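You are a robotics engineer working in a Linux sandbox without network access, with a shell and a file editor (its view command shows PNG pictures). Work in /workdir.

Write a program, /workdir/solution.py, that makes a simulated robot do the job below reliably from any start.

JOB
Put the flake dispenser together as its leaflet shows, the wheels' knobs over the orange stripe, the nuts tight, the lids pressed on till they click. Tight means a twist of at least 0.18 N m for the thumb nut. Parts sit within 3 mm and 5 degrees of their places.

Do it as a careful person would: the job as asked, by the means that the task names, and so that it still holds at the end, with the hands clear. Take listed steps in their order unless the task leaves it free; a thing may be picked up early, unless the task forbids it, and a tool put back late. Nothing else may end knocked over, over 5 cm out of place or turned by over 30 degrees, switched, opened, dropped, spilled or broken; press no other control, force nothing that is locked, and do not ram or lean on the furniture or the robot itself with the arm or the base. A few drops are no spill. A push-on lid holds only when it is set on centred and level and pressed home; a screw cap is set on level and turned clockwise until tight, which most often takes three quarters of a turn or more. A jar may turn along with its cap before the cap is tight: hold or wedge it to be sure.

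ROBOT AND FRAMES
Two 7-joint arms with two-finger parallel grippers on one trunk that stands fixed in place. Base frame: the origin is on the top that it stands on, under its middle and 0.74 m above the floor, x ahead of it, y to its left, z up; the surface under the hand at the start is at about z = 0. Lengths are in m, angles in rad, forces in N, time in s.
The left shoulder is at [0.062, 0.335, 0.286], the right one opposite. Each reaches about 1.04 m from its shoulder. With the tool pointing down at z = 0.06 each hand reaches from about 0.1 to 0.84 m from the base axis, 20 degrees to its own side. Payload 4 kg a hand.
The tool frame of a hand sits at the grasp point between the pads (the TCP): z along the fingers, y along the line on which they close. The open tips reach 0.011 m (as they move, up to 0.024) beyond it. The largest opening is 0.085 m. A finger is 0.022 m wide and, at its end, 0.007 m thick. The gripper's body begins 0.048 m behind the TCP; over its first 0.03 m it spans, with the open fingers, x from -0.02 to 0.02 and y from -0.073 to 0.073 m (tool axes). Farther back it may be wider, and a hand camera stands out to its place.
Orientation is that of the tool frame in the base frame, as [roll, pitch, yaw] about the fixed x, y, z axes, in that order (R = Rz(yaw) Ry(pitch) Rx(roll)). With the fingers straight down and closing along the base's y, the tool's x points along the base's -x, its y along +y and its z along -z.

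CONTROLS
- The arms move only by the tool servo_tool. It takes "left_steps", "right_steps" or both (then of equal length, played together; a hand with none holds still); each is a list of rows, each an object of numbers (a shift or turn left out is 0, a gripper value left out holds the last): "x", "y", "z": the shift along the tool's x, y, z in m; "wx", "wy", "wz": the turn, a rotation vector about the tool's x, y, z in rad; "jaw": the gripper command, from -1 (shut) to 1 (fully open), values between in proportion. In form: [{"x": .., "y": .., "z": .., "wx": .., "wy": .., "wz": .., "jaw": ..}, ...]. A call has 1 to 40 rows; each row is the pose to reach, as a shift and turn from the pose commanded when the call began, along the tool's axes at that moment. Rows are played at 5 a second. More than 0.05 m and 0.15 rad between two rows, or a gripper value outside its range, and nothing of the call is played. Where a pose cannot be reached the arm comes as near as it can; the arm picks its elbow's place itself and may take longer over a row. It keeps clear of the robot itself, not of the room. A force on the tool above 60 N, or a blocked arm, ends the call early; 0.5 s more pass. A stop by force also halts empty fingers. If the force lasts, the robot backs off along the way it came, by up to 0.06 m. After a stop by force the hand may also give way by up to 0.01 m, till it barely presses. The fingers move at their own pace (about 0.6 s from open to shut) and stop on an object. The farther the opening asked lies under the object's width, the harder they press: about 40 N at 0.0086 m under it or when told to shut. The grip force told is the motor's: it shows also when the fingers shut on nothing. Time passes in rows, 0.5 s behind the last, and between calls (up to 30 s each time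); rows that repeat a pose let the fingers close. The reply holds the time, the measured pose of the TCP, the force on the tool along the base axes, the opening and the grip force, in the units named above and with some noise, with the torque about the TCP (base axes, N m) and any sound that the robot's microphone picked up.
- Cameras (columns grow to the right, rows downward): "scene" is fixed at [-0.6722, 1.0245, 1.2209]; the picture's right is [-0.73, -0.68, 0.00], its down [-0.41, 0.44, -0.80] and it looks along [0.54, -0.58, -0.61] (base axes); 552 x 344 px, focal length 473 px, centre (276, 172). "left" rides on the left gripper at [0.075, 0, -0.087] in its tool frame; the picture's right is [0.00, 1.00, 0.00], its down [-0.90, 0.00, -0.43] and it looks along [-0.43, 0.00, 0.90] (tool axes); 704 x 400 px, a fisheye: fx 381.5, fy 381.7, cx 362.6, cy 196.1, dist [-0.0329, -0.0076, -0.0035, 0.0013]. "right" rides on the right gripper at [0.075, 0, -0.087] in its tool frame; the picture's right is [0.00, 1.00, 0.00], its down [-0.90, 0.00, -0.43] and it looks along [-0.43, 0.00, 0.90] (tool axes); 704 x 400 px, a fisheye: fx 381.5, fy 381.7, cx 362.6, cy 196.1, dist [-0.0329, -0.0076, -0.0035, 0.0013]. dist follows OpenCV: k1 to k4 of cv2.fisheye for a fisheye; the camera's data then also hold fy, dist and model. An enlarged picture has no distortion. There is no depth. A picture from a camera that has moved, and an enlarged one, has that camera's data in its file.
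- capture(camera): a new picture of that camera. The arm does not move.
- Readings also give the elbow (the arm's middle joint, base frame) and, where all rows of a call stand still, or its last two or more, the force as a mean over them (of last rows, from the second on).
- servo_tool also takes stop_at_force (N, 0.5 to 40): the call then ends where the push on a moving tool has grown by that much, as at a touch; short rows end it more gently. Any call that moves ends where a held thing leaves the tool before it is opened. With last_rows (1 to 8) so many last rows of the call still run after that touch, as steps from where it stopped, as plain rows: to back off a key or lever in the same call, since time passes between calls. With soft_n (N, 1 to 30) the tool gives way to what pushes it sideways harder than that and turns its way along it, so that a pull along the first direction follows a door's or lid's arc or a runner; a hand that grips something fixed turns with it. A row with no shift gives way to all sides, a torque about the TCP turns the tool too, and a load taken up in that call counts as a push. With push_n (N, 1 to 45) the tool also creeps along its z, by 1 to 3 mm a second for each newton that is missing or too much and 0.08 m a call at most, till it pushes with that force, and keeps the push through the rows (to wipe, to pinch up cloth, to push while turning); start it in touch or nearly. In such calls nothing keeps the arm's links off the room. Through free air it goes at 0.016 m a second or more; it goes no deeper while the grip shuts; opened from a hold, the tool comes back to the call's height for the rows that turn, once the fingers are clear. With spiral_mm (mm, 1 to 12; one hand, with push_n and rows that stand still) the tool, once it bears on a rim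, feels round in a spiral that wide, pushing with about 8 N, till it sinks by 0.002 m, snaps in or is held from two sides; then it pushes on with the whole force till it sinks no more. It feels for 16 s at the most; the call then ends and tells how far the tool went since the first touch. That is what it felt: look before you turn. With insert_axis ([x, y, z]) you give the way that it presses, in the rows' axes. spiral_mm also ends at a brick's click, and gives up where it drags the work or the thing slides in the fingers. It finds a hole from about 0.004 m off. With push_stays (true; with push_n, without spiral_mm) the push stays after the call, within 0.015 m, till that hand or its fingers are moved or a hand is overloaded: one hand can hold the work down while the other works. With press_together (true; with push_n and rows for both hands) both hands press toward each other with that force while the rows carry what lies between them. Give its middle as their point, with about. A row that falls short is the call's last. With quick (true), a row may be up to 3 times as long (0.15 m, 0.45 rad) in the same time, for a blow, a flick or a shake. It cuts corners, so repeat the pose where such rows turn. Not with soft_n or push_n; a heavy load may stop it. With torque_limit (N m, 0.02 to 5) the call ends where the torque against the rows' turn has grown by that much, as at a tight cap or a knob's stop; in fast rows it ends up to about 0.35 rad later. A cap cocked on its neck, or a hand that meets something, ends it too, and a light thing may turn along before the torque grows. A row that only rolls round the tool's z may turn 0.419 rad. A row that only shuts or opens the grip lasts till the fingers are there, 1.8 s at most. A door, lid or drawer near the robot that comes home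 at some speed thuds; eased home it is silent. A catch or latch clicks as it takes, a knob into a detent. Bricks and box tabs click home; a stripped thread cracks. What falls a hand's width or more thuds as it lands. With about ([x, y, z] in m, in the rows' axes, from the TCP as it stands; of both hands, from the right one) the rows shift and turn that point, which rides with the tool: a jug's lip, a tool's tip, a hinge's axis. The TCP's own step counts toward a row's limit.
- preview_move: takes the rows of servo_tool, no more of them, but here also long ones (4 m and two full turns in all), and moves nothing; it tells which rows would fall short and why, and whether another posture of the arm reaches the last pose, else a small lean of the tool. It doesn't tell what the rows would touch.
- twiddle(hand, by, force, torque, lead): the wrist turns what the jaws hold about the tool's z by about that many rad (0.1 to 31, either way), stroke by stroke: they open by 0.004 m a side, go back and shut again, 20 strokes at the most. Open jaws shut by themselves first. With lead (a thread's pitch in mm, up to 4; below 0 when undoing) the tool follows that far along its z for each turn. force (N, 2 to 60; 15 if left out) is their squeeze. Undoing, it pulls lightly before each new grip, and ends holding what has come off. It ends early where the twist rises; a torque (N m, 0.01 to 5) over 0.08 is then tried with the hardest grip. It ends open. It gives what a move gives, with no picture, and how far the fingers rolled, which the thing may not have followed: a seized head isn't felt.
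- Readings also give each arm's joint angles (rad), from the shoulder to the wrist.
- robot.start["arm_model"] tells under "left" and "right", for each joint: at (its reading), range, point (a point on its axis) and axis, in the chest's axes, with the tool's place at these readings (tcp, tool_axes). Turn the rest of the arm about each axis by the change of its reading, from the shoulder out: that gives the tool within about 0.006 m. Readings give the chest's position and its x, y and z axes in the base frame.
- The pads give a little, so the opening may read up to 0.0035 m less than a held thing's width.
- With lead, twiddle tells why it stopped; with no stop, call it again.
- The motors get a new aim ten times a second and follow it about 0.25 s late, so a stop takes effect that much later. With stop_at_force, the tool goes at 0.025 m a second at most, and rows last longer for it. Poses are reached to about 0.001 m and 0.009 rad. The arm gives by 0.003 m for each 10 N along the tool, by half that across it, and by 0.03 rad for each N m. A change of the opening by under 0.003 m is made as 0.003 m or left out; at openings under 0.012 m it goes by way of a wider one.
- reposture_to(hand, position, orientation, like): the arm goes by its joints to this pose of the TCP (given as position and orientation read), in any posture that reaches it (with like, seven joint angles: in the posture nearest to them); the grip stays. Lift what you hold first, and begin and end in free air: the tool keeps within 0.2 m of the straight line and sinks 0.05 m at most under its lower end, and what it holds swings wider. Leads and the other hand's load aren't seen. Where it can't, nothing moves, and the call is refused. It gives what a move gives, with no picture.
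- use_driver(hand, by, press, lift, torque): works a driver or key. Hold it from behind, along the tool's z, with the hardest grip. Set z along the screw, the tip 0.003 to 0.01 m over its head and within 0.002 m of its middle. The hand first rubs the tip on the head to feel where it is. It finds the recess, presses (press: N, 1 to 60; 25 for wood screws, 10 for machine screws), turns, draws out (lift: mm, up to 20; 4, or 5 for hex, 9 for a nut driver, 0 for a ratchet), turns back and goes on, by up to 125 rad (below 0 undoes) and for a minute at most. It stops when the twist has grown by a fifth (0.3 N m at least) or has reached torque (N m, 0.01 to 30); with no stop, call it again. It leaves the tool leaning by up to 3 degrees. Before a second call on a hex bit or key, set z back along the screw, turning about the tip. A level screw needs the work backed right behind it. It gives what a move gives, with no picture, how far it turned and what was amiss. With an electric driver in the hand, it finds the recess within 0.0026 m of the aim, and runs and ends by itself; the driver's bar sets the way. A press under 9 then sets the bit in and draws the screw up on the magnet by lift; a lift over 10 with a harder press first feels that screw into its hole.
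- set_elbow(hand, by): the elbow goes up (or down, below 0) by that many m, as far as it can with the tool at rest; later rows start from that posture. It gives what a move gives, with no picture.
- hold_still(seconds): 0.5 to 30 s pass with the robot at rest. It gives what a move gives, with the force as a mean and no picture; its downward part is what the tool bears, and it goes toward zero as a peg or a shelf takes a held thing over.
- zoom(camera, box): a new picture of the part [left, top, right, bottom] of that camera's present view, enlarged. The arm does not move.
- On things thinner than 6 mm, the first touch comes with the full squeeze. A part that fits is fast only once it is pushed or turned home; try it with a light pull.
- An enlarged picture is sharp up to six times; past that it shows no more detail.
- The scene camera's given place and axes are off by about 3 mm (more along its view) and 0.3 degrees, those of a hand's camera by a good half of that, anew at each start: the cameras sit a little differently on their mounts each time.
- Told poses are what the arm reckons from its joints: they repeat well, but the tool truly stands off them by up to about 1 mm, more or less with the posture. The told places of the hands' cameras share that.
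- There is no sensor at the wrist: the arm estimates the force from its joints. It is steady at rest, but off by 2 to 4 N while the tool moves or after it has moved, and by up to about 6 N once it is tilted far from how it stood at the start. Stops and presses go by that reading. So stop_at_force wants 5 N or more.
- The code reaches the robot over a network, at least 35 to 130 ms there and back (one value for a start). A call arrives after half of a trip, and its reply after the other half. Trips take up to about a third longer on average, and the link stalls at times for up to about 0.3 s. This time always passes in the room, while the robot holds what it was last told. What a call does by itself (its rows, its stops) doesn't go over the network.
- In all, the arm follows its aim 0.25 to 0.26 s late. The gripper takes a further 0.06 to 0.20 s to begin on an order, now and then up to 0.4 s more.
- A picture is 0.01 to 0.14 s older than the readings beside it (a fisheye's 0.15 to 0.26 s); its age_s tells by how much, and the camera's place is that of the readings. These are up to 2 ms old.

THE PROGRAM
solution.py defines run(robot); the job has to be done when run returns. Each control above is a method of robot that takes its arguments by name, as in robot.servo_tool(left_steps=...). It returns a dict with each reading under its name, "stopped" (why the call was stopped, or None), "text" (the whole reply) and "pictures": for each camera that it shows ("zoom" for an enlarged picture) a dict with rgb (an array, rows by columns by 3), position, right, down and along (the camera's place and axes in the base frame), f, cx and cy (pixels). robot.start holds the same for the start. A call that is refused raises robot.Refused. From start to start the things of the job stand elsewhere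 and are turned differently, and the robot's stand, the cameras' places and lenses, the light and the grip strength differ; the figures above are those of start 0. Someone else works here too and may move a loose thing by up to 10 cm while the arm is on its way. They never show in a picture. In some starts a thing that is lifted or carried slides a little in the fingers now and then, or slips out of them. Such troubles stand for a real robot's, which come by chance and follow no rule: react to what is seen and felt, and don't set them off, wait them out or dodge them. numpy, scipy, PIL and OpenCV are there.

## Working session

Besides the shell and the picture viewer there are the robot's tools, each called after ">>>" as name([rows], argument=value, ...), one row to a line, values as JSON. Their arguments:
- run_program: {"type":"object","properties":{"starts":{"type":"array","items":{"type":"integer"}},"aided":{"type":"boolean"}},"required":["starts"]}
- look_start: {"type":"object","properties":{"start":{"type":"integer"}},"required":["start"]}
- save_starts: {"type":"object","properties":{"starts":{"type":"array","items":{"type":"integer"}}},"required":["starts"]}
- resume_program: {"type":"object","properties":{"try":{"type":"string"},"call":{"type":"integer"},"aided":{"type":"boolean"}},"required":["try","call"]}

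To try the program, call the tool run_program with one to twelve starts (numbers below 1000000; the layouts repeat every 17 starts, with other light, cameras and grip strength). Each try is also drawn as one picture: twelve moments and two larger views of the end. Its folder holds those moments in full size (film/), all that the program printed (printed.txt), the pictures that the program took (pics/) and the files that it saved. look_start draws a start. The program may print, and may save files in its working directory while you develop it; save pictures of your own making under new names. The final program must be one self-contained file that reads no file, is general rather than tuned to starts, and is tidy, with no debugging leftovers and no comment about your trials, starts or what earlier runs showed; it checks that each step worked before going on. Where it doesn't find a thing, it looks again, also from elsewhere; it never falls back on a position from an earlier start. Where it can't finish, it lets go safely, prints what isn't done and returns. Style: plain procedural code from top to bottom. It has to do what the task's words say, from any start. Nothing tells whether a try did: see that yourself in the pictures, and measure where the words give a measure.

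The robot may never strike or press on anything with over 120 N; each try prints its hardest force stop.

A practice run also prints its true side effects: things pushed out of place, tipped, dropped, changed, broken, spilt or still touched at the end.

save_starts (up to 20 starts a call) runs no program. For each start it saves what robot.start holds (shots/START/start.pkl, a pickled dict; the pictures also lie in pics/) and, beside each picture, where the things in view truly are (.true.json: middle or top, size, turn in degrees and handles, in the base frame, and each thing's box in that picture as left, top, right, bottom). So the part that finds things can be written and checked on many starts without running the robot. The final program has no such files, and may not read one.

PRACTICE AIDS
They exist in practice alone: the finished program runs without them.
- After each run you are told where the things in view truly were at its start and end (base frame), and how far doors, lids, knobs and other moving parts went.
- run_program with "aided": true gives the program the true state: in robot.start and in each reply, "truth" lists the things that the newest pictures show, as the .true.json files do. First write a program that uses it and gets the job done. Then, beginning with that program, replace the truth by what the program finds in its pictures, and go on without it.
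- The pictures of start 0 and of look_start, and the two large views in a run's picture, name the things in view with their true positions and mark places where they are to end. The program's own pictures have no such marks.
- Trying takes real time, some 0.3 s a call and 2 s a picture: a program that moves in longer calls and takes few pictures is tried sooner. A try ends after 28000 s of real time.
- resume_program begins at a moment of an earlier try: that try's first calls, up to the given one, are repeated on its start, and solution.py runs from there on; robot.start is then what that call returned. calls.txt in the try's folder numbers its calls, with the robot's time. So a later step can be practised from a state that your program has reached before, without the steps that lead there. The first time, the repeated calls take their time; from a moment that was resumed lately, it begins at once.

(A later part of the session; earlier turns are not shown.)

```bash
cd /workdir && cat src/60_looking.py
```

```text
# ---------------------------------------------------------------- knowing where the things are

# From where the left camera surveys the table: x, y, z, and the hand's yaw and lean in degrees.
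SURVEY = [(0.27, 0.52, 0.41, 90, 20), (0.27, 0.32, 0.41, 90, 20), (0.27, 0.12, 0.41, 90, 20),
          (0.20, 0.02, 0.39, 30, 5), (0.33, 0.12, 0.36, 100, 5), (0.45, -0.02, 0.38, 185, 5),
          (0.45, 0.12, 0.41, 90, 20), (0.45, 0.32, 0.41, 90, 20), (0.45, 0.52, 0.41, 90, 20)]
TABLE_CORNERS = (0.05, -0.68), (0.72, 0.68)
# The scores from which a fit counts as a sighting, as a likely one and as a sure one.
SEEN, LIKELY, SURE = 0.3, 0.39, 0.45


def assembly():
    """The base and the parts that are built in."""
    return things_of("base") + [thing for thing in world.things if thing.seat is not None]


def loose_parts(*kinds):
    return [thing for thing in world.things
            if thing.seat is None and thing.kind in (kinds or KINDS) and thing.kind not in FURNISHINGS]


def forget(*things):
    world.things = [thing for thing in world.things if thing not in things]


def give_up(thing):
    """Forgets a thing that is not where it was thought to be."""
    world.empty_spots.append((thing.kind, thing.pose))
    forget(thing)


def missing(kind):
    return KINDS[kind].count - len(things_of(kind)) - sum(arm.held == kind for arm in rig.arms.values())


def screens_near(point, *spared):
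    """The things that may hide something at this point from a camera above."""
    return [(SHAPES[thing.kind], thing.pose) for thing in world.things
            if thing not in spared and np.linalg.norm(thing.pose[:2, 3] - point[:2]) < SHAPES[thing.kind].radius + 0.1]


def camera_slopes(view):
    """How a view's camera shifts and turns with its correction and with the zeros of the first six joints."""
    back = inverse(forward(view.hand, view.angles)) @ view.told
    moved = [forward(view.hand, view.angles + 0.001 * joint) @ back for joint in np.eye(7)[:6]]
    return np.column_stack([np.eye(6), *[step_between(view.told, camera) / 0.001 for camera in moved]])


def calibrate(views):
    """Corrects the cameras' mounts and the joints' zeros by the fingers, the base and the boards in the views."""
    marks = [thing for thing in world.things if thing.kind in ("base", "hopper board", "pillar board")]
    guesses, pads = [thing.pose for thing in marks], open_pads()
    loose = np.r_[np.tile(np.r_[freedom(3, 0.2), [0.0005] * 6], 2), np.tile(freedom(20, [0.05, 0.05, 5]), len(marks))]
    drift = np.zeros((4 + len(marks), 6))
    for reach in np.array([10, 7, 5, 3.5, 2.5, 1.5, 1]) * MM:
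        finds, slopes = [], []
        for view in views:
            arm, own, by_camera = rig.arms[view.hand], 2 * HANDS.index(view.hand), camera_slopes(view)
            fingers = (pads, view.camera @ inverse(arm.mount @ arm.correction), unscreened(view))
            for index, sight in enumerate([fingers, *[(SHAPES[thing.kind], thing.pose, view) for thing in marks]]):
                find = find_edges(*sight, reach)
                if find:
                    slope = np.zeros((len(find.points), *drift.shape))
                    by_arm = -edge_slopes(find, inverse(view.camera) @ sight[1]) @ by_camera
                    slope[:, own] = by_arm[:, :6]
                    if sight is not fingers:
                        slope[:, own + 1], slope[:, 3 + index] = by_arm[:, 6:], edge_slopes(find, np.eye(4))
                    finds.append(find)
                    slopes.append(slope.reshape(len(slope), -1))
        drift += solve_edges(finds, slopes, reach * np.geomspace(0.5, 0.2, 8), drift.ravel(), loose).reshape(-1, 6)
        for hand, step, zeros in zip(HANDS, drift[::2], drift[1::2]):
            rig.arms[hand].correction, rig.arms[hand].zeros = nudged(np.eye(4), step), np.r_[zeros, 0]
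            rig.arms[hand].aim = tool_pose(hand)
        for thing, guess, step in zip(marks, guesses, drift[4:]):
            thing.pose = nudged(guess, step)
        for view in views:
            place_camera(view)
    world.table = np.median([thing.pose[2, 3] for thing in marks] or [0])


def can_rest(kind, pose):
    """Whether a thing at this pose would lie on something, and not inside anything."""
    skin, cores = carry(pose, SHAPES[kind].skin), carry(pose, SHAPES[kind].solids[:, :3])
    spaces = [skin[:, 2].min() - world.table]
    if distances(robot_stand().solids, cores * [1, 1, 0]).min() < 5 * MM:
        return False
    for thing in world.things:
        solids, back = SHAPES[thing.kind].solids, inverse(thing.pose)
        holder = (thing.kind in (*FURNISHINGS, "catcher") or thing.seat is not None) \
            and kind not in (*FURNISHINGS, thing.kind)
        if not holder and distances(solids, carry(back, cores)).min() < 0:
            return False
        spaces.append(clearance(solids, carry(back, skin)).min())
    return abs(min(spaces)) < (6.5 if kind not in FURNISHINGS else 25) * MM


def explain(volume, thing):
    """Wipes the clues that a known thing accounts for, unless other things may lie on it."""
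    if thing.kind not in ("base", "hopper board", "pillar board") and thing.seat is None:
        cells = np.round((skin_of(thing) - volume.low) / VOXEL).astype(np.int32)
        ground = np.zeros(volume.clues.shape[2:], np.uint8)
        cv2.fillConvexPoly(ground, cv2.convexHull(cells[:, 1::-1]), 1)
        volume.clues[:, :, ground > 0] = 0


def credit(kind, pose, score):
    """A fit's likelihood, less something for each time that such a thing was sought there in vain."""
    in_vain = sum(kind == sought and gap(pose, spot)[0] < 0.04 for sought, spot in world.empty_spots)
    return likelihood(kind, pose, score, screens_near(pose[:3, 3])) - 0.08 * in_vain


def search(views, corners, kinds, heights, thorough=False, least=SEEN):
    """Adds the missing things of these kinds that the views show between two corners of the table.

    heights bounds how far above the table they may rest, and least is the credit that they need.
    A thorough search tries more places, and poses in which a part leans on something.
    """
    if not views or not any(map(missing, kinds)):
        return
    heights = world.table + np.array(heights)
    volume = clue_volume(views, [*corners[0], heights[0] - VOXEL], [*corners[1], heights[1] + 0.13])
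    for thing in world.things:
        explain(volume, thing)
    for kind in filter(missing, kinds):
        most = 2 if kind in FURNISHINGS else missing(kind) + 3
        guesses = [guess for up in KINDS[kind].ups
                   for _, guess in propose(volume, kind, up, heights, most * (4 if thorough else 1))]
        if "board" in kind:
            guesses = [guess @ turn(Z * quarter * 90 * DEG) for guess in guesses for quarter in range(4)]
        elif thorough and kind not in FURNISHINGS:
            others = [found for up in leaning_ups(kind) for found in propose(volume, kind, up, heights, most)]
            guesses += [guess for _, guess in sorted(others, key=lambda found: -found[0])[:15]]
        fits = [settle(kind, guess, views, screens=screens_near(guess[:3, 3])) for guess in guesses]
        fits.sort(key=lambda found: -found[1])
        if kind in ("nut", "hopper") or thorough and kind not in FURNISHINGS:
            fits[:most] = [settle_closely(kind, pose, views, screens_near(pose[:3, 3])) for pose, _ in fits[:most]]
        for worth, pose in sorted([(credit(kind, *found), found[0]) for found in fits], key=lambda rated: -rated[0]):
            if missing(kind) and worth > least and len(best_views(kind, pose, views)) > 1 and can_rest(kind, pose):
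                world.things.append(Thing(kind, pose))
                explain(volume, world.things[-1])


def survey():
    """Views of the whole table."""
    views = []
    for hand, (x, y, z, yaw, lean) in product(HANDS, SURVEY):
        side = rig.arms[hand].side
        if travel(hand, viewpoint(hand, (x, side * y, z), side * yaw * DEG, lean * DEG)):
            views.append(photograph(hand))
    return views


def take_stock(views):
    """Finds the furnishings, calibrates the cameras by them, and finds the parts."""
    search(views, TABLE_CORNERS, FURNISHINGS, (-0.02, 0.01))
    calibrate(views)
    search(views, TABLE_CORNERS, KINDS, (-MM, 24 * MM), least=SURE)
    search(views, TABLE_CORNERS, KINDS, (-MM, 24 * MM), thorough=True)


def look_round(point, radius, height, hand=None):
    """Views from three sides, or else two, of what lies round a point; if possible with this hand's camera."""
    tours, scenes = [], {each: obstacles(each) for each in HANDS}
    for each, yaw, rise in product(HANDS, np.arange(12) * 30 * DEG, np.arange(height, 0.49 - point[2], 0.04)):
        facing = shift(*point) @ turn(Z * yaw)
        poses = np.array([viewpoint(each, carry(facing, rise * np.array(eye)), yaw, lean * DEG)
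                          for *eye, lean in ((0.05, 0.33, 1, 18), (-0.42, 0, 0.95, 0), (0.05, -0.33, 1, 18))])
        angles = posture(each, poses)
        effort = np.linalg.norm(angles[1] - posture(each, rig.arms[each].aim)) + abs(angles[1, 6])
        effort += 150 * rise + 5 * (each != hand) + 4 * np.sum(bad_luck(each, poses))
        tours.append((effort, each, poses[slack(each, angles) > 1]))
    for least, (_, each, poses) in product((3, 2), sorted(tours, key=lambda tour: tour[0])):
        poses = [pose for pose in poses if len(poses) >= least and space_for(each, pose, scenes[each]) > 12 * MM
                 and space_round(gripper(OPEN), pose, scenes[each]) > 12 * MM]
        if len(poses) >= least:
            around = point + radius * np.array([X, Y, -X, -Y])
            return [photograph(each, around) for pose in poses if travel(each, pose)]
    return []


def views_showing(thing, views):
    """The views in which most of a thing should be seen, and the things that may hide the rest."""
    screens = screens_near(thing.pose[:3, 3], thing)
    return [view for view in views if share_in_sight(thing.kind, thing.pose, view, screens) > 0.5], screens


def review(views, *spared):
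    """Updates the loose parts and boards that the views show. Gives the parts that are gone, now forgotten."""
    gone = []
    for thing in things_of("hopper board") + things_of("pillar board") + loose_parts():
        showing, screens = views_showing(thing, views)
        if len(showing) > 1 and thing not in spared:
            pose, score = settle(thing.kind, thing.pose, showing, 5 * MM, screens)
            if likelihood(thing.kind, pose, score, screens) > SURE:
                thing.pose = pose
            elif thing.kind not in FURNISHINGS:
                gone.append(thing)
    forget(*gone)
    return gone


def find_near(point):
    """Looks for the missing things round a point of the table."""
    views = look_round(np.r_[point[:2], world.table], 0.2, 0.38)
    review(views)
    near = [skin_of(thing)[:, 2].max() for thing in world.things
            if thing.kind != "leaflet" and np.linalg.norm(thing.pose[:2, 3] - point[:2]) < 0.15]
    heights = -MM, max(near + [0.02]) - world.table
    search(views, (point[:2] - 0.18, point[:2] + 0.18), KINDS, heights, thorough=True, least=SURE)


def find_anywhere():
    """Looks over the whole table again."""
    views = survey()
    review(views)
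    search(views, TABLE_CORNERS, KINDS, (-MM, 24 * MM), thorough=True)


def shift_assembly(parts, change):
    for part in parts:
        part.pose = change @ part.pose


def track_assembly(views):
    """Refines where the dispenser stands. Tells whether the views show it about where it was."""
    parts = assembly()
    before = parts[0].pose
    pieces = [(SHAPES[part.kind], inverse(before) @ part.pose) for part in parts]
    guess = raised(levelled("base", before), world.table - before[2, 3])
    pose, score = max((fit(pieces, guess, views, freedom([reach, reach, 1.5], [0.15, 0.15, 3]), reach * MM)
                       for reach in (5, 14)), key=lambda found: found[1])
    if score > LIKELY:
        shift_assembly(parts, pose @ inverse(before))
    return score > LIKELY


def find_assembly():
    """Finds the dispenser after it has been moved. Tells whether it did."""
    base, *parts = assembly()
    views = look_round(base.pose[:3, 3], 0.2, 0.4)
    forget(base, *parts)
    search(views, (base.pose[:2, 3] - 0.28, base.pose[:2, 3] + 0.28), ["base"], (-MM, MM))
    found = things_of("base")
    forget(*found)
    world.things += [base, *parts]
    if found:
        shift_assembly([base, *parts], found[0].pose @ inverse(base.pose))
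    return track_assembly(views)


def check_tops(views):
    """Forgets the hoppers and lids that these views should show uppermost on the dispenser, but do not."""
    for part in assembly()[::-1]:
        covered = any(gap(raised(part.pose, 0.06), lid.pose)[0] < 0.04 for lid in things_of("lid"))
        if part.kind in ("hopper", "lid") and not covered:
            showing, screens = views_showing(part, views)
            if len(showing) > 1 and match(part.kind, part.pose, showing, freedom(3, 2), 5 * MM, screens)[1] < SURE:
                forget(part)


def look_at_assembly(hand, point):
    """Looks round a point of the dispenser to learn how that stands now. Gives the views, or none if it is lost."""
    views = look_round(point, 0.15, min(0.22, world.table + 0.42 - point[2]), hand)
    return views if track_assembly(views) or find_assembly() else []
```

```bash
cd /workdir && cat src/80_job.py src/90_run.py
```

```text
# ---------------------------------------------------------------- handling one part

# A load in N that no single part comes near.
HEAVY = 6.3


def jaws(hand, width):
    move(hand, rig.arms[hand].aim, width=width, rest=1)


def inspect(thing, hand):
    """Measures a loose part and its neighbours from close by. Tells whether the part is where it was."""
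    shape = SHAPES[thing.kind]
    middle = carry(thing.pose, shape.middle)
    views = look_round(middle, shape.radius + 0.06, max(0.22, 2.4 * shape.radius), hand)
    if len(views) < 2:
        return True
    gone = review(views, thing)
    screens = screens_near(middle, thing)
    pose, score = settle_closely(thing.kind, thing.pose, views, screens)
    if likelihood(thing.kind, pose, score, screens) > SURE:
        thing.pose = pose
    else:
        gone.append(thing)
        give_up(thing)
    if gone:
        find_near(gone[-1].pose[:3, 3])
    return thing in world.things


def still_there(thing, hand):
    """Whether one more picture, just before the grasp, shows the thing about unmoved. Corrects its place."""
    view, screens = photograph(hand, skin_of(thing)), screens_near(thing.pose[:3, 3], thing)
    before = shift(*thing.pose[:3, 3])
    place, score = fit([(SHAPES[thing.kind], inverse(before) @ thing.pose)], before, [view],
                       freedom([4, 4, 0.3], [0.3, 0.3, 4]), 5 * MM, screens)
    distance, angle = gap(before, place)
    thing.pose = shift(*(place - before)[:3, 3]) @ thing.pose
    return score > SURE and distance < 6 * MM and angle < 4 * DEG


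def holding(hand):
    """Whether the hand still has its part. If that is lost, looks for it below."""
    arm = rig.arms[hand]
    if arm.held and (arm.slipped or opening(hand) < arm.width - 8 * MM):
        arm.held, arm.slipped, point = None, False, arm.aim[:3, 3]
        move(hand, raised(arm.aim, np.clip(world.table + 0.31 - point[2], 0, 0.06)), width=arm.width + RELEASE)
        find_near(point)
    return bool(arm.held)


def grip(thing, plan, idle_force):
    """Closes the fingers on a thing and eases it off its support. Tells whether it, and no more, is in them.

    idle_force is the upward force that the empty hand reads.
    """
    hand, arm = plan.hand, rig.arms[plan.hand]
    jaws(hand, 0)
    if abs(opening(hand) - plan.width) < 4 * MM:
        closed = arm.aim
        aside, _, deeper = step_between(plan.source.pose, tool_pose(hand))[:3]
        arm.hold, arm.width, arm.slipped = shift(-aside, 0, -deeper) @ plan.hold, plan.width, False
        stopped = move(hand, raised(closed, 0.025), stop_at_force=30)
        if arm.slipped or not stopped and idle_force - rig.readings[hand + "_force"][2] < HEAVY:
            arm.held = thing.kind
            forget(thing)
            return True
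        move(hand, closed, stop_at_force=20)
    jaws(hand, plan.source.jaws)
    return False


def pick(thing, plan):
    """Takes a thing and lifts it. Tells whether it is in the hand."""
    hand, way, arm, planned = plan.hand, plan.source, rig.arms[plan.hand], thing.pose
    jaws(hand, way.jaws)
    if not travel(hand, way.start):
        return False
    if still_there(thing, hand):
        way.start, way.pose = thing.pose @ inverse(planned) @ [way.start, way.pose]
        idle_force = rig.readings[hand + "_force"][2]
        move(hand, way.start, way.pose, stop_at_force=10)
        if gap(arm.aim, way.pose)[0] < 3 * MM and grip(thing, plan, idle_force):
            move(hand, raised(arm.aim, 0.06))
            return holding(hand)
        back_off(hand, way.start)
    arm.mishaps.append(way.pose)
    give_up(thing)
    find_near(thing.pose[:3, 3])
    return False


def measure_hold(hand, view, screens=()):
    """Measures how the part sits in the fingers, where it may have slid or swung, and a lid spun on its knob."""
    arm, tool = rig.arms[hand], tool_pose(hand)
    pieces, views = [(SHAPES[arm.held], arm.hold)], [unscreened(view, kept=2)]
    spins, play = ((0, -12, 12), np.abs(arm.hold[:3, 2])) if arm.held == "lid" else ((0,), np.zeros(3))
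    pose, score = fit(pieces, tool, views, freedom([0.6, 0.5, 0.3], [0.4, 0.6, 0.4] + 3 * play), 3 * MM, screens)
    score = max(score + 0.06, SEEN)
    for swing, drop, spin in product((0, -14, 14, -30, 30, -48, 48), (0, 8 * MM, -8 * MM), spins):
        if abs(swing) + abs(spin) < 20 or score < 0.65:
            guess = raised(tool, -drop) @ turn(Y * swing * DEG) @ arm.hold @ turn(Z * spin * DEG) @ inverse(arm.hold)
            slid = fit(pieces, guess, views, freedom([6, 0.5, 6], [0.5, 10, 0.5] + 10 * play), 7 * MM, screens)
            if slid[1] > score:
                pose, score = slid
    arm.hold = inverse(tool) @ pose @ arm.hold


def too_high(hand, place):
    """How far the held part is above a pose."""
    return (tool_pose(hand) @ rig.arms[hand].hold)[2, 3] - place[2, 3]


def lower(hand, place):
    """Lowers the held part toward a pose till it bears on something."""
    move(hand, raised(place, -4 * MM) @ inverse(rig.arms[hand].hold), stop_at_force=8)


def let_go(hand, back):
    """Opens the fingers a little and draws the hand back by so much."""
    arm = rig.arms[hand]
    arm.held = None
    jaws(hand, arm.width + RELEASE)
    back_off(hand, arm.aim @ shift(z=-back))


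def put_down(hand, way, place):
    """Sets the held part down on the table. Tells whether the hand is empty."""
    arm = rig.arms[hand]
    if travel(hand, raised(way.pose, 0.04)) and holding(hand):
        measure_hold(hand, photograph(hand, carry(raised(place, 0.04), SHAPES[arm.held].skin)))
        move(hand, raised(place, 0.015) @ inverse(arm.hold), stop_at_force=10) or lower(hand, place)
        if holding(hand) and too_high(hand, place) < 0.012:
            world.things.append(Thing(arm.held, tool_pose(hand) @ arm.hold))
            let_go(hand, way.back)
        elif arm.held:
            back_off(hand, raised(way.pose, 0.04))
    return not holding(hand)


def set_aside(hand):
    """Puts the held part down on any free spot, or at the worst on whatever is below it."""
    arm, scene = rig.arms[hand], obstacles(hand)
    places = resting_poses(Thing(arm.held, None), KINDS[arm.held].ups)
    costs = awkwardness(hand, places @ inverse(arm.hold), 80 * DEG)
    for place in places[np.argsort(costs)[:min(np.isfinite(costs).sum(), 30)]]:
        way = way_in(hand, place @ inverse(arm.hold), [RELEASE], arm.width, scene, scene, 0.04)
        if np.isfinite(way.cost) and not bad_luck(hand, way.pose):
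            if put_down(hand, way, place):
                return
            arm.mishaps.append(way.pose)
    park(hand)
    move(hand, raised(arm.aim, world.table - arm.aim[2, 3]), stop_at_force=8)
    if holding(hand):
        world.things.append(Thing(arm.held, tool_pose(hand) @ arm.hold))
        let_go(hand, 0.09)


def shift_part(thing, plan):
    """Takes a loose part to another place on the table."""
    if pick(thing, plan) and not put_down(plan.hand, plan.target, plan.target.pose @ plan.hold):
        set_aside(plan.hand)


# ---------------------------------------------------------------- the job

# The leaflet's steps: the part, the part that guides it, its place in the base's frame (where x is
# not zero, there is one on either side) and how far above that it first meets the dispenser, in mm.
# A nut's place is at the top of its thread.
STEPS = [("catcher", None, (0, 0, 22), 6), ("pillar", None, (108, 0, 53), 96),
         ("plate", None, (0, 0, 92), 26), ("nut", None, (108, 0, 111.5), 11),
         ("chute", "plate", (45, 0, 113), 18), ("wheel", "chute", (45, -6, 118), 48),
         ("hopper", "chute", (45, 0, 186), 9), ("lid", "hopper", (45, 0, 240.5), 7)]
# Half the length, half the width and the underside, in mm, of the shallow parts that go in corner first.
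PLUGS = {"catcher": (75, 27.5, -10), "lid": (26, 26, -14)}
THREAD_PITCH, THREAD_LENGTH, TIGHT = 1.25, 7.5 * MM, 0.3
MOST_TRIES = 12


def built(step):
    """The part that a step has built in, or None."""
    return step and next((thing for thing in world.things if np.array_equal(thing.seat, step.seat)), None)


def place_of(step):
    """Where a step's part has to go, by the part that guides it or else by the base."""
    guide = built(step.guide)
    return (guide.pose @ inverse(guide.seat) if guide else assembly()[0].pose) @ step.seat


def in_place(kind, pose, place):
    """Whether a part is down in its seat; a nut, whether it is anywhere on its thread."""
    aside, above = np.linalg.norm((pose - place)[:2, 3]), (pose - place)[2, 3]
    if kind == "nut":
        return aside < 6 * MM and -THREAD_LENGTH - 4 * MM < above < 4 * MM
    turns = [step_between(place @ same, pose)[3:6 if KINDS[kind].folds else 5] for same in symmetries(kind)]
    return aside < 4 * MM and abs(above) < 1.8 * MM and np.linalg.norm(turns, axis=1).min() < 4 * DEG


def plan_step(thing, step):
    return plan_transfer(thing, place_of(step) @ symmetries(step.kind), step.depth, 50 * DEG)


def plan_detour(thing, step, stops=2):
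    """Plans to put a part down where it can be taken afresh, so that it gets to its seat after so many stops."""
    ups = KINDS[thing.kind].ups
    for left, resting in enumerate([ups[:1], ups][:stops]):
        targets = resting_poses(thing, resting)
        for _ in range(8):
            plan = len(targets) and plan_transfer(thing, targets, 0.01, 80 * DEG)
            if not plan:
                break
            pose, thing.pose = thing.pose, plan.target.pose @ plan.hold
            onward = left and plan_detour(thing, step, left) or plan_step(thing, step)
            misses = np.array([gap(target, thing.pose) for target in targets])
            targets, thing.pose = targets[(misses > (0.01, 0.6)).any(1)], pose
            if onward:
                return plan
    return None


def make_room(thing, step):
    """Moves a neighbour away that keeps the hand from a thing or from its seat."""
    ends = thing.pose, place_of(step)
    neighbours = sorted(loose_parts(), key=lambda part: min(gap(part.pose, end)[0] for end in ends))
    for neighbour in neighbours[1:5]:
        forget(neighbour)
        helps = plan_step(thing, step) or plan_detour(thing, step)
        world.things.append(neighbour)
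        if helps and inspect(neighbour, None):
            for ups in KINDS[neighbour.kind].ups[:1], KINDS[neighbour.kind].ups:
                targets = [pose for pose in resting_poses(neighbour, ups) if gap(pose, neighbour.pose)[0] > 0.1]
                plan = targets and plan_transfer(neighbour, np.array(targets), 0.01, 80 * DEG)
                if plan:
                    shift_part(neighbour, plan)
                    return
    give_up(thing)


def photograph_assembly(hand):
    return photograph(hand, np.vstack([skin_of(part) for part in assembly()]))


def line_up(hand, step, same):
    """Brings the held part to just above its seat, by pictures. Tells whether it is there.

    same is the turn, among those that leave the part looking the same, with which it goes in.
    """
    arm, shape, scene = rig.arms[hand], SHAPES[step.kind], obstacles(hand)
    place, guide = place_of(step), built(step.guide)
    top = max(skin_of(part)[:, 2].max() for part in assembly() if part.kind != step.kind)
    height = max(step.depth, top - carry(place, shape.skin)[:, 2].min()) + 0.025
    over = raised(place @ same, height) @ inverse(arm.hold)
    beside = [shift(*0.07 * side * unit(over[:3, 1] * [1, 1, 0])) @ over for side in SIDES]
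    beside = [pose for pose in beside if reachable(hand, pose) and space_for(hand, pose, scene) > 15 * MM]
    views = []
    for pose in sorted(beside, key=lambda pose: gap(arm.aim, pose)[0])[:1] + [over]:
        arrived = travel(hand, pose)
        if not holding(hand):
            return False
        views += [photograph_assembly(hand)] if arrived else []
    if not arrived:
        return False
    measure_hold(hand, views[-1])
    if not track_assembly(views):
        find_assembly()
        return False
    place = place_of(step) @ same
    if space_round(gripper(arm.width), place @ inverse(arm.hold), obstacles(hand)) < -MM:
        return False
    if move(hand, *[raised(place, rise) @ inverse(arm.hold) for rise in (height, step.depth + 0.014)],
            stop_at_force=10):
        return False
    view = photograph(hand, np.vstack([carry(pose, shape.skin) for pose in (place, arm.aim @ arm.hold)]))
    track_assembly([*views, view])
    if guide:
        guide.pose = match(guide.kind, guide.pose, [*views, view], freedom([1, 1, 0.02], [0.01, 0.01, 1]), 3 * MM,
                           screens_near(place[:3, 3], guide))[0]
    measure_hold(hand, view)
    return not move(hand, raised(place_of(step) @ same, step.depth + 6 * MM) @ inverse(arm.hold), stop_at_force=10)


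def dip_in(hand, step, place):
    """Dips one corner of the held part into its seat, slides it against the walls there and levels it.

    Tells whether nothing was in the way.
    """
    arm, scene, ways = rig.arms[hand], obstacles(hand), []
    half_x, half_y, underside = np.array(PLUGS[step.kind]) * MM
    for x, y in product(SIDES, SIDES):
        corner = shift(x * half_x, y * half_y, underside)
        slope = 2.5 * MM * np.array([-y / half_y, x / half_x, 0])
        ways.append([place @ shift(x * out * MM, y * out * MM, step.depth + rise * MM)
                     @ corner @ turn(lean * slope) @ inverse(arm.hold @ corner)
                     for out, rise, lean in ((-2.5, 5, 1), (-2.5, -3, 1), (1.5, -3, 1), (1.5, -3, 0), (0, -3, 0))])
    way = max(ways, key=lambda way: space_round(gripper(arm.width), way[2], scene) - (not reachable(hand, way[2])))
    return not any(move(hand, pose, stride=3 * MM, stop_at_force=10) for pose in way)


def sink(hand, step, place):
    """Lowers the held part into its seat, feeling for it where it meets a rim. Tells whether it got there."""
    arm, tolerance = rig.arms[hand], min(2.8 * MM, step.depth / 4)
    if step.kind not in PLUGS or dip_in(hand, step, place):
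        lower(hand, place)
        for spiral in [{}] if step.kind in PLUGS else [{}, {"spiral_mm": 4}]:
            if tolerance < too_high(hand, place) < step.depth + 5 * MM and not arm.slipped:
                move(hand, arm.aim, rest=6, push_n=10, insert_axis=(-arm.aim[2, :3]).tolist(), **spiral)
    if not holding(hand):
        return False
    view = photograph(hand, carry(arm.aim @ arm.hold, SHAPES[step.kind].skin))
    measure_hold(hand, view, screens_near(place[:3, 3]))
    level = gap(tool_pose(hand) @ arm.hold, place)[1] < 4.5 * DEG
    return rig.clicked or level and -3.2 * MM < too_high(hand, place) < tolerance


def insert(plan, step):
    """Puts the held part into its seat. Tells whether it went all the way."""
    hand, arm = plan.hand, rig.arms[plan.hand]
    same = inverse(place_of(step)) @ plan.target.pose @ plan.hold
    for _ in range(3):
        if holding(hand) and line_up(hand, step, same):
            place = place_of(step) @ same
            if sink(hand, step, place):
                return True
            if arm.held:
                back_off(hand, raised(arm.aim, step.depth + 0.02 - too_high(hand, place)))
    if holding(hand):
        arm.mishaps.append(plan.target.pose)
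    return False


def look_at_seat(hand, step, sunk=0.0):
    """Looks for the part that was just left in its seat, or so far below. Gives it, as yet a loose thing, or None."""
    views = look_at_assembly(hand, place_of(step)[:3, 3])
    place, part = raised(place_of(step), -sunk), None
    near, far = (match(step.kind, place, views, freedom(*loose), reach * MM, screens_near(place[:3, 3]))
                 for *loose, reach in ((1.5, 1, 3), (8, 10, 8)))
    pose, score = far if far[1] > near[1] + 0.03 else near
    if missing(step.kind) and score > SURE:
        part = Thing(step.kind, pose)
        world.things.append(part)
    check_tops(views)
    if missing(step.kind) and not part:
        find_near(place[:3, 3])
    return part


def stand_over(part, rise, width, roll):
    """Brings a hand, fingers down, to where their tips are by rise above a part's middle.

    The wrist's roll is chosen near the one given. Gives the hand, or None if neither gets there.
    """
    for _ in range(3):
        options = []
        for hand in HANDS:
            scene = obstacles(hand)
            for yaw in np.arange(12) * 30 * DEG:
                pose = shift(*part.pose[:3, 3] + Z * (rise + fingertip(width))) @ turn(Z * yaw) @ DOWN
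                if space_round(gripper(max(width, opening(hand))), pose, scene) > 8 * MM:
                    effort = gap(rig.arms[hand].aim, pose)[0] + abs(posture(hand, pose)[6] - roll)
                    options.append((awkwardness(hand, pose, 1) + effort, hand, pose))
        _, hand, pose = min(options, key=lambda option: option[0], default=(0, None, None))
        if hand and travel(hand, pose):
            before = part.pose
            if not track_assembly([photograph_assembly(hand)]):
                find_assembly()
            elif not move(hand, shift(*(part.pose - before)[:3, 3]) @ pose, width=width, rest=3):
                return hand
    return None


def tighten(nut, step):
    """Runs a nut that sits on its thread down till it is tight. Tells whether it is."""
    hand = stand_over(nut, 0.035, 42 * MM, -1.2)
    if not hand:
        return False
    arm = rig.arms[hand]
    above, roll, stopped = arm.aim, joints(hand)[6], None
    around = shift(*nut.pose[:3, 3] + Z * (fingertip(28 * MM) - 3.5 * MM) - above[:3, 3]) @ above
    for rise in (0.018, 0):
        stopped = stopped or move(hand, raised(around, rise), stop_at_force=10)
    for _ in range(4):
        stopped = stopped or call("twiddle", hand=hand, by=20, force=20, torque=TIGHT, lead=THREAD_PITCH)["stopped"]
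    arm.aim = tool_pose(hand)
    back_off(hand, raised(arm.aim, 0.07))
    move(hand, *[arm.aim @ turn(Z * share * (roll - joints(hand)[6])) for share in (0.5, 1)])
    forget(nut)
    seen = look_at_seat(hand, step, THREAD_LENGTH)
    home = raised(place_of(step), -THREAD_LENGTH)
    if seen and gap(seen.pose, home)[0] < 3 * MM and "torque asked" in (stopped or ""):
        seen.pose, seen.seat = home, step.seat
    return bool(built(step))


def press_home(lid):
    """Presses on a lid's knob with shut fingers, harder and harder, till it clicks. Tells whether it did."""
    hand = None if rig.clicked else stand_over(lid, 0.035, 0, 0)
    if hand:
        above = rig.arms[hand].aim
        knob = shift(*lid.pose[:3, 3] + Z * (fingertip(0) + 13 * MM) - above[:3, 3]) @ above
        if not move(hand, raised(knob, 8 * MM), stop_at_force=10):
            move(hand, raised(knob, -6 * MM), stop_at_force=6)
            for force in (15, 25, 35, 45):
                if not rig.clicked and tool_pose(hand)[2, 3] > knob[2, 3] - 5 * MM:
                    move(hand, rig.arms[hand].aim, rest=7, push_n=force)
        back_off(hand, above)
    return rig.clicked


def fasten(thing, step):
    """Counts a part that sits in its place as built in, once it is fast."""
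    place = place_of(step)
    thing.seat = step.seat
    if step.kind == "nut":
        thing.pose = raised(place, np.clip(thing.pose[2, 3] - place[2, 3], -THREAD_LENGTH, 0))
        fast = tighten(thing, step)
    else:
        thing.pose = place
        fast = step.kind != "lid" or press_home(thing)
    thing.seat, rig.clicked = step.seat if fast else None, False


def bring(step, candidates):
    """Takes the handiest of these parts to a step's seat, or at least one stage nearer to it."""
    options = [(plan_step(thing, step), thing) for thing in candidates]
    if not any(plan for plan, _ in options):
        options = [(plan_detour(thing, step), thing) for thing in candidates]
    plan, thing = min(options, key=lambda option: option[0].cost if option[0] else np.inf)
    if not inspect(thing, plan and plan.hand):
        return
    plan, rig.clicked = plan_step(thing, step), False
    if not plan:
        detour = plan_detour(thing, step)
        if detour:
            shift_part(thing, detour)
        else:
            make_room(thing, step)
    elif pick(thing, plan):
        if insert(plan, step):
            let_go(plan.hand, plan.target.back)
        elif holding(plan.hand):
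            set_aside(plan.hand)
        look_at_seat(plan.hand, step)


def work_on(step):
    """Takes a step of the leaflet one stage further."""
    if not loose_parts(step.kind):
        find_anywhere()
    at_seat = [thing for thing in loose_parts(step.kind) if gap(thing.pose, place_of(step))[0] < 0.04]
    if at_seat and (rig.clicked or in_place(step.kind, at_seat[0].pose, place_of(step))):
        fasten(at_seat[0], step)
    elif loose_parts(step.kind):
        bring(step, at_seat or loose_parts(step.kind))


def leaflet_steps(base):
    """One step for each part, in the leaflet's order."""
    steps = []
    for kind, guide_kind, (x, y, z), depth in STEPS:
        seats = [shift(side * x * MM, y * MM, z * MM) @ turn(-X * 90 * DEG * (kind == "wheel"))
                 for side in SIDES[:KINDS[kind].count]]
        for seat in sorted(seats, key=lambda seat: -(base.pose @ seat)[1, 3]):
            guide = min([step for step in steps if step.kind == guide_kind],
                        key=lambda step: gap(step.seat, seat)[0], default=None)
            steps.append(Record(kind=kind, guide=guide, seat=seat, depth=depth * MM, tries=0))
    return steps


def undone(steps):
    return [step for step in steps if not built(step)]


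def run(robot):
    set_up_rig(robot)
    for hand in HANDS:
        withdraw(hand)
        sort_out(hand)
    take_stock(survey())
    if missing("base"):
        take_stock(survey())
    if missing("base"):
        print("Nothing is done: the dispenser's base was not found.")
        return
    steps = leaflet_steps(things_of("base")[0])
    while undone(steps) and undone(steps)[0].tries < MOST_TRIES:
        step = undone(steps)[0]
        step.tries += 1
        work_on(step)
    for hand in HANDS:
        park(hand)
    if undone(steps):
        print("Not done:", ", ".join(step.kind for step in undone(steps)))
```

```bash
cd /workdir && cat src/30_vision.py; cat dev/pre.py; sed -n 1,200p dev/tools.py
```

```text
# ---------------------------------------------------------------- fitting models to pictures

# How each colour differs from its surroundings, in brightness and in redness.
CONTRAST = np.zeros((10, 2))
CONTRAST[[HAZE, WOOD, WHITE, BLACK, TEAL, ORANGE]] = [1, 0], [0.3, 1], [1, 0], [-1, 0], [0, -1], [0, 1]
# For the edges of each colour: the contrast at which one is half seen, and how much one counts.
FAINT = np.array([0.08, 0.04, 0.05, 0.08, 0.08] + 5 * [0.12])
WEIGHT = np.array([0.4, 0.25] + 8 * [1.0])
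TAPS = np.linspace(-1, 1, 27)


def tones(rgb):
    """Log brightness and redness (below zero for teal) of every pixel."""
    rgb = rgb.astype(np.float32)
    total = rgb.sum(2) + 30
    return np.dstack([np.log(total), (2 * rgb[..., 0] - rgb[..., 1] - rgb[..., 2]) / total])


def camera_pose(picture):
    pose = np.eye(4)
    pose[:3] = np.column_stack([picture[key] for key in ("right", "down", "along", "position")])
    pose[:3, :3] = Rotation.from_matrix(pose[:3, :3]).as_matrix()
    return pose


def make_view(picture, screens):
    """A pinhole picture with its camera's pose; screens are (model, pose) pairs in the way."""
    told = camera_pose(picture)
    layers = [cv2.GaussianBlur(tones(picture["rgb"]), (0, 0), 0.7)]
    for _ in range(3):
        layers.append(cv2.pyrDown(layers[-1]))
    light, red = layers[3].reshape(-1, 2).T
    usual = np.float32([np.median(light), np.median(np.r_[0, red[np.abs(red) < 0.18]])])
    return Record(told=told, camera=told, focal=picture["f"], layers=layers, screens=screens, usual=usual,
                  centre=np.array([picture["cx"], picture["cy"]]) - 0.5, size=np.array(picture["rgb"].shape[1::-1]))


def unscreened(view, kept=0):
    """The view without its screens, but for the first so many."""
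    return Record(**{**vars(view), "screens": view.screens[:kept]})


def project(view, points):
    local = (points - view.camera[:3, 3]) @ view.camera[:3, :3]
    return local[..., :2] / np.maximum(local[..., 2:], 1e-3) * view.focal + view.centre


def in_sight(view, points, screens=()):
    """Which points lie in the picture with nothing in front of them."""
    pixels = project(view, points)
    seen = ((pixels > 4) & (pixels < view.size - 5)).all(1)
    for shape, pose in [*view.screens, *screens]:
        back = inverse(pose)
        eye = carry(back, view.camera[:3, 3])
        seen[seen] = first_hit(shape.solids, eye, carry(back, points[seen]) - eye) > 0.995
    return seen


def outline(shape, eye):
    """The edges seen from eye, all in the model's frame.

    Gives the points, their directions, their normals across the line of sight and their
    colours. On the silhouette the normals point outward, and clear material has the colour HAZE;
    other edges have the colour CLEAR or HOLE.
    """
    points, directions, owners = [shape.points], [shape.directions], [shape.owners]
    for owner, solid in enumerate(shape.solids):
        toward = eye[:2] - solid[:2]
        if solid[6] and solid[7] != HOLE and np.hypot(*toward) > 1.5 * solid[3]:
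            for side in (-1, 1):
                angle = np.arctan2(toward[1], toward[0]) + side * np.arccos(solid[3] / np.hypot(*toward))
                line = np.outer(spread(solid[5], shape.spacing), Z) + [np.cos(angle), np.sin(angle), 0]
                points.append(solid[:3] + line * solid[3:6])
                directions.append(np.tile(Z, (len(line), 1)))
                owners.append(np.full(len(line), owner))
    points, directions, owners = np.vstack(points), np.vstack(directions), np.concatenate(owners)
    rays = points - eye
    normals = np.cross(directions, unit(rays))
    seen = first_hit(shape.solids, eye, rays) > 1 - 0.3 * MM / np.linalg.norm(rays, axis=1)
    seen &= np.linalg.norm(normals, axis=1) > 0.3
    points, directions, owners, rays = points[seen], directions[seen], owners[seen], rays[seen]
    normals = unit(normals[seen])
    colours = shape.solids[owners, 7].astype(int)
    clear = colours == CLEAR
    free = np.zeros((2, len(rays)), bool)
    for row, beside in zip(free, (rays + 0.1 * MM * normals, rays - 0.1 * MM * normals)):
        row[~clear] = np.isinf(first_hit(shape.solids, eye, beside[~clear]))
        if clear.any():
            row[clear] = np.isinf(first_hit(shape.solids, eye, beside[clear], passing=HOLE))
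    normals[free[1]] *= -1
    rim = free[0] != free[1]
    first = np.where(np.abs(directions[:, 2:]) > 0.5, X, Z)
    slant = np.abs((normals * first).sum(1))
    rounding = shape.bevel * (slant + np.sqrt(np.abs(1 - slant ** 2)) - 1) * rim
    colours = np.where(clear, np.where(rim, HAZE, CLEAR), np.where(rim, colours, HOLE))
    return Record(points=points - rounding[:, None] * normals, directions=directions, normals=normals,
                  colours=colours, owners=owners)


def find_edges(shape, pose, view, reach, screens=()):
    """Looks for edges in the picture within reach of each edge of the model.

    Gives, for each edge point, the offsets along its normal and the strengths (0 to 1) of the
    picture's edges there; None if hardly any of the model is in sight.
    """
    eye = carry(inverse(pose), view.camera[:3, 3])
    edges = outline(shape, eye)
    seen = in_sight(view, carry(pose, edges.points), screens)
    if seen.sum() < 12:
        return None
    points, normals, colours = edges.points[seen], edges.normals[seen], edges.colours[seen]
    pixel = np.median(np.linalg.norm(points - eye, axis=1)) / view.focal
    reach = max(reach, 4 * pixel)
    pitch = reach * (TAPS[1] - TAPS[0])
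    level = int(np.clip(np.round(np.log2(1.3 * pitch / pixel)), 0, 3))
    across = points[:, None] + reach * TAPS[:, None] * normals[:, None]
    profile = 0
    for along in (-0.3, -0.1, 0.1, 0.3):
        places = across + along * min(shape.spacing, 4 * MM) * edges.directions[seen][:, None]
        pixels = (project(view, carry(pose, places)) / 2 ** level).astype(np.float32)
        profile = profile + cv2.remap(view.layers[level], pixels, None, cv2.INTER_CUBIC,
                                      borderMode=cv2.BORDER_REPLICATE) / 4
    drop = (profile[:, :-2] - profile[:, 2:]) * 1.5 * pixel * 2 ** level / pitch
    size = np.linalg.norm(drop, axis=2)
    expected = CONTRAST[colours]
    telling = expected.any(1)
    size[telling] = np.maximum((drop * expected[:, None]).sum(2), 0.2 * size)[telling]
    before, peak, after = size[:, :-2], size[:, 1:-1], size[:, 2:]
    fine = np.clip(0.5 * (after - before) / np.maximum(2 * peak - before - after, 1e-9), -0.5, 0.5)
    strength = ((peak > before) & (peak >= after)) * peak ** 2 / (peak ** 2 + FAINT[colours, None] ** 2)
    return Record(points=points, normals=normals, colours=colours, owners=edges.owners[seen], pixel=pixel,
                  offsets=reach * TAPS[2:-2] + fine * pitch, strength=strength,
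                  pull=strength * np.sqrt(peak / (peak.max(1, keepdims=True) + 1e-9)), weight=WEIGHT[colours])


def solve_edges(finds, slopes, widths, drift, freedom):
    """The step of the unknowns that lays most model edges on picture edges.

    slopes tell how the edge points move with the unknowns; widths are the shrinking
    tolerances; drift is how far the unknowns already are from their guess, and freedom how far
    they are expected to be at most.
    """
    offsets, pull = np.vstack([f.offsets for f in finds]), np.vstack([f.pull for f in finds])
    weight = np.concatenate([f.weight for f in finds])
    grain = np.concatenate([np.full(len(f.points), 0.6 * f.pixel) for f in finds])
    slopes = np.vstack(slopes)
    stiffness = 1 / np.asarray(freedom) ** 2
    step = np.zeros(len(stiffness))
    for width in widths:
        width = np.hypot(width, grain)
        miss = offsets - (slopes @ step)[:, None]
        belief = pull * np.exp(-0.5 * (miss / width[:, None]) ** 2)
        belief *= (0.2 * weight / width ** 2 / (belief.sum(1) + 0.2))[:, None]
        system = slopes.T @ (slopes * belief.sum(1)[:, None]) + np.diag(stiffness)
        step += np.linalg.solve(system, slopes.T @ (belief * miss).sum(1) - stiffness * (drift + step))
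    return step


def edge_slopes(find, frame):
    """How edge points move along their normals as the model shifts and turns in some frame.

    frame is the model's pose in that frame.
    """
    normals = find.normals @ frame[:3, :3].T
    return np.hstack([normals, np.cross(carry(frame, find.points), normals)])


def freedom(shifts, turns):
    """Six tolerances from mm and degrees; each may be one number or three."""
    return np.r_[np.ones(3) * shifts * MM, np.ones(3) * turns * DEG]


def agreement(finds):
    """The share of the models' edges that the pictures show where they should be."""
    total = hits = 0
    for find in finds:
        width = np.hypot(0.5 * MM, 0.9 * find.pixel)
        hits += find.weight @ (find.strength * np.exp(-0.5 * (find.offsets / width) ** 2)).max(1)
        total += find.weight.sum()
    return hits / (total + 3)


def fit(pieces, guess, views, loose, reach=6 * MM, screens=()):
    """Refines the pose of a rigid group of (model, pose in the group) pieces.

    Gives the pose and how well the pictures agree with it.
    """
    pose = guess
    while True:
        placed = [(shape, pose @ place) for shape, place in pieces]
        finds, slopes = [], []
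        for view, (index, (shape, place)) in product(views, enumerate(pieces)):
            others = [*screens, *placed[:index], *placed[index + 1:]]
            find = find_edges(shape, pose @ place, view, max(reach, 1.5 * MM), others)
            if find:
                finds.append(find)
                slopes.append(edge_slopes(find, place))
        if not finds or reach < 0.7 * MM:
            return pose, agreement(finds)
        widths = reach * np.geomspace(0.5, 0.2, 8)
        pose = nudged(pose, solve_edges(finds, slopes, widths, step_between(guess, pose), loose))
        reach /= 2


import glob as _g
for f in sorted(_g.glob('/workdir/src/*.py'))+['/workdir/dev/tools.py']: exec(compile(open(f).read(),f,'exec'))
np.set_printoptions(precision=3,suppress=True,linewidth=170)
import json,glob,pickle,sys,time
def load_view(f,corr=None):
    p=json.load(open(f[:-4]+'.json')); p['rgb']=cv2.imread(f)[:,:,::-1]
    v=make_view(p,[]); v.rgb=p['rgb']; v.name=f
    return v
def draw(view,items,crop=None,size=None,screens=()):
    im=np.ascontiguousarray(view.rgb[:,:,::-1]); sc=1; o=np.zeros(2)
    if crop is not None:
        c=project(view,np.array(crop[0])); r=crop[1]*view.focal/np.linalg.norm(view.camera[:3,3]-crop[0])
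        sc=size/(2*r); o=c-r
        im=cv2.warpAffine(im,np.array([[sc,0,-o[0]*sc],[0,sc,-o[1]*sc]]),(size,size),flags=cv2.INTER_CUBIC)
    for it in items:
        shape,pose=it[:2]
        e=outline(shape,carry(inverse(pose),view.camera[:3,3])); P=carry(pose,e.points); s=in_sight(view,P,[x for x in screens if x[1] is not pose])
        for p,c in zip((project(view,P[s])-o)*sc,e.colours[s]):
            cv2.circle(im,tuple(int(round(x*16)) for x in p),16,(255,0,255) if c>1 else (0,255,255),-1,cv2.LINE_AA,4)
        if len(it)>2:
            p=(project(view,carry(pose,shape.middle))-o)*sc
            if np.abs(p).max()<5000: cv2.putText(im,it[2],(int(p[0])-20,int(p[1])),0,0.45,(0,0,255),1,cv2.LINE_AA)
    return im
def montage(ims,cols,out,w=None):
    if w: ims=[cv2.resize(i,(w,w*i.shape[0]//i.shape[1]),interpolation=cv2.INTER_AREA) for i in ims]
    ims=list(ims)
    while len(ims)%cols: ims.append(ims[0]*0)
    cv2.imwrite(out,np.vstack([np.hstack(ims[r:r+cols]) for r in range(0,len(ims),cols)]))
def fit_dims(fn,par,groups,bevel=0.5,spacing=2,iters=4,camfree=(0.5,0.05),verbose=True):
    """groups: list of [pose, views]; each view has own small offset; returns the fitted parameters"""
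    names=list(par); par=dict(par)
    obs=[]
    m=model(fn(**par),bevel,spacing)
    for gi,(pose,views) in enumerate(groups):
        pose,sc=fit([(m,np.eye(4))],pose,views,freedom(10,5))
        for v in views:
            p,sc=fit([(m,np.eye(4))],pose,[v],freedom(2,0.4),reach=4*MM); obs.append([v,p,pose])
    for it in range(iters):
        m=model(fn(**par),bevel,spacing); reach=[3,2,1.5,1,1,1,1][it]*MM
        dS=[(np.array(fn(**{**par,n:par[n]+1}))-m.solids)[:,:6] for n in names]
        finds=[];slopes=[];N=len(names)+6*len(obs)
        for i,(v,p,p0) in enumerate(obs):
            f=find_edges(m,p,v,max(reach,1.5*MM))
            if f is None: continue
            J=np.zeros((len(f.points),N)); s=m.solids[f.owners]; u=(f.points-s[:,:3])/s[:,3:6]
            for k,d in enumerate(dS): J[:,k]=((d[f.owners,:3]+d[f.owners,3:6]*u)*f.normals).sum(1)
            J[:,len(names)+6*i:len(names)+6*i+6]=edge_slopes(f,np.eye(4)); finds.append(f); slopes.append(J)
        drift=np.concatenate([np.zeros(len(names))]+[step_between(o[2],o[1]) for o in obs])
        st=solve_edges(finds,slopes,reach*np.geomspace(0.5,0.2,8),drift,np.r_[np.ones(len(names))*2,np.tile(freedom(2,0.4),len(obs))])
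        for k,n in enumerate(names): par[n]+=st[k]
        for i,o in enumerate(obs): o[1]=nudged(o[1],st[len(names)+6*i:][:6])
    if verbose: print({k:round(float(v),2) for k,v in par.items()},[round(agreement([f]),2).item() for f in finds])
    return par,model(fn(**par),bevel,spacing),obs
def load_run(d):
    st,log=pickle.load(open(d+'/log.pkl','rb'))
    set_up_rig(Record(start=st,Refused=Exception))
    return st,log
def at_call(log,n): rig.readings=log[n-1]
def run_view(d,log,n,corr=None):
    e=log[n-1]; rig.readings=e; h=e['args']['camera']
    p=dict(e['pic']); p['rgb']=cv2.imread(sorted(glob.glob(d+'/pics/*_zoom.png'),key=lambda f:int(f.split('/')[-1].split('_')[0]))[sum('pic' in x for x in log[:n-1])])[:,:,::-1]
    v=make_view(p,[(gripper(opening(k)),tool_pose(k)) for k in HANDS]+[(robot_stand(),np.eye(4))]); v.rgb=p['rgb']; v.hand=h; v.n=n; v.angles=joints(h); v.camera=skew(h)@v.told@(e['corr'] if corr is None else corr)[h]
    return v
NAMES={'dispenser base':'base','crumb catcher':'catcher','bridge plate':'plate','pillar':'pillar','chute':'chute','paddle wheel':'wheel','hopper':'hopper','thumb nut':'nut','hopper lid':'lid','dispenser leaflet':'leaflet','hopper board':'hopper board','pillar board':'pillar board'}
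def truth(s):
    seen={}
    for c in ['scene','left','right']:
        for t in json.load(open(f'/workdir/shots/{s}/pics/000_{c}.true.json'))['things']:
            t['kind']=NAMES[t['name']]; seen[(t['name'],tuple(t['centre']))]=t
    return list(seen.values())
def load_found(d):
    st,log=load_run(d); corr,things,world.table=pickle.load(open(d+'/found.pkl','rb'))
    world.things=[Thing(*x) for x in things]
    for h in HANDS: rig.arms[h].correction=corr[h]; rig.arms[h].aim=rig.arms[h].parking
    return st,log,corr
def state_at(log,n):
    e=log[n-1]; rig.readings=dict(e); world.things=[Thing(*x) for x in e['things']]; world.table=e['table']
    for h in HANDS:
        vars(rig.arms[h]).update(e['arms'][h]); rig.arms[h].correction=e['corr'][h]
def fit_dims2(fn,par,obs,bevel=0.5,spacing=1.5,free=(0.35,0.3),reaches=(3,2,1.5,1,.7)):
    """obs: list of [view, pose]; tight prior on each pose"""
    names=list(par); par=dict(par); obs=[[v,p,p] for v,p in obs]
    for reach in np.array(reaches)*MM:
        m=model(fn(**par),bevel,spacing)
        dS=[(np.array(fn(**{**par,n:par[n]+1}))-m.solids)[:,:6] for n in names]
        finds=[];slopes=[];N=len(names)+6*len(obs)
        for i,(v,p,p0) in enumerate(obs):
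            f=find_edges(m,p,v,max(reach,1.2*MM))
            if f is None: continue
            J=np.zeros((len(f.points),N)); s=m.solids[f.owners]; u=(f.points-s[:,:3])/s[:,3:6]
            for k,d in enumerate(dS): J[:,k]=((d[f.owners,:3]+d[f.owners,3:6]*u)*f.normals).sum(1)
            J[:,len(names)+6*i:len(names)+6*i+6]=edge_slopes(f,np.eye(4)); finds.append(f); slopes.append(J)
        drift=np.concatenate([np.zeros(len(names))]+[step_between(o[2],o[1]) for o in obs])
        st=solve_edges(finds,slopes,reach*np.geomspace(0.5,0.2,8),drift,np.r_[np.ones(len(names))*2,np.tile(freedom(*free),len(obs))])
        for k,n in enumerate(names): par[n]+=st[k]
        for i,o in enumerate(obs): o[1]=nudged(o[1],st[len(names)+6*i:][:6])
    print({k:round(float(v),2) for k,v in par.items()},[round(agreement([f]),2).item() for f in finds])
    return model(fn(**par),bevel,spacing),obs
def held_views(d,kind):
    st,log=load_run(d); out=[]; hold=None
    for n,e in enumerate(log):
        hs=[h for h in HANDS if e['arms'][h]['held']==kind]
        if not hs: hold=None; k=0; continue
        if hold is None: hold=e['arms'][hs[0]]['hold']
        if 'pic' in e and e['args']['camera']==hs[0]:
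            k+=1
            if k==2:
                v=run_view(d,log,n+1); out.append([v,tool_pose(hs[0])@hold])
    return out
def close_views(d,kind):
    st,log=load_run(d); out=[]
    for n,e in enumerate(log):
        if 'pic' in e and n+5<len(log) and any(log[n+4]['arms'][h]['held']==kind and not e['arms'][h]['held'] for h in HANDS):
            v=run_view(d,log,n+1); T=tool_pose(v.hand)@shift(z=.1)
            out.append([v,min([p for k,p,_ in e['things'] if k==kind],key=lambda p:gap(p,T)[0])])
    return out
```

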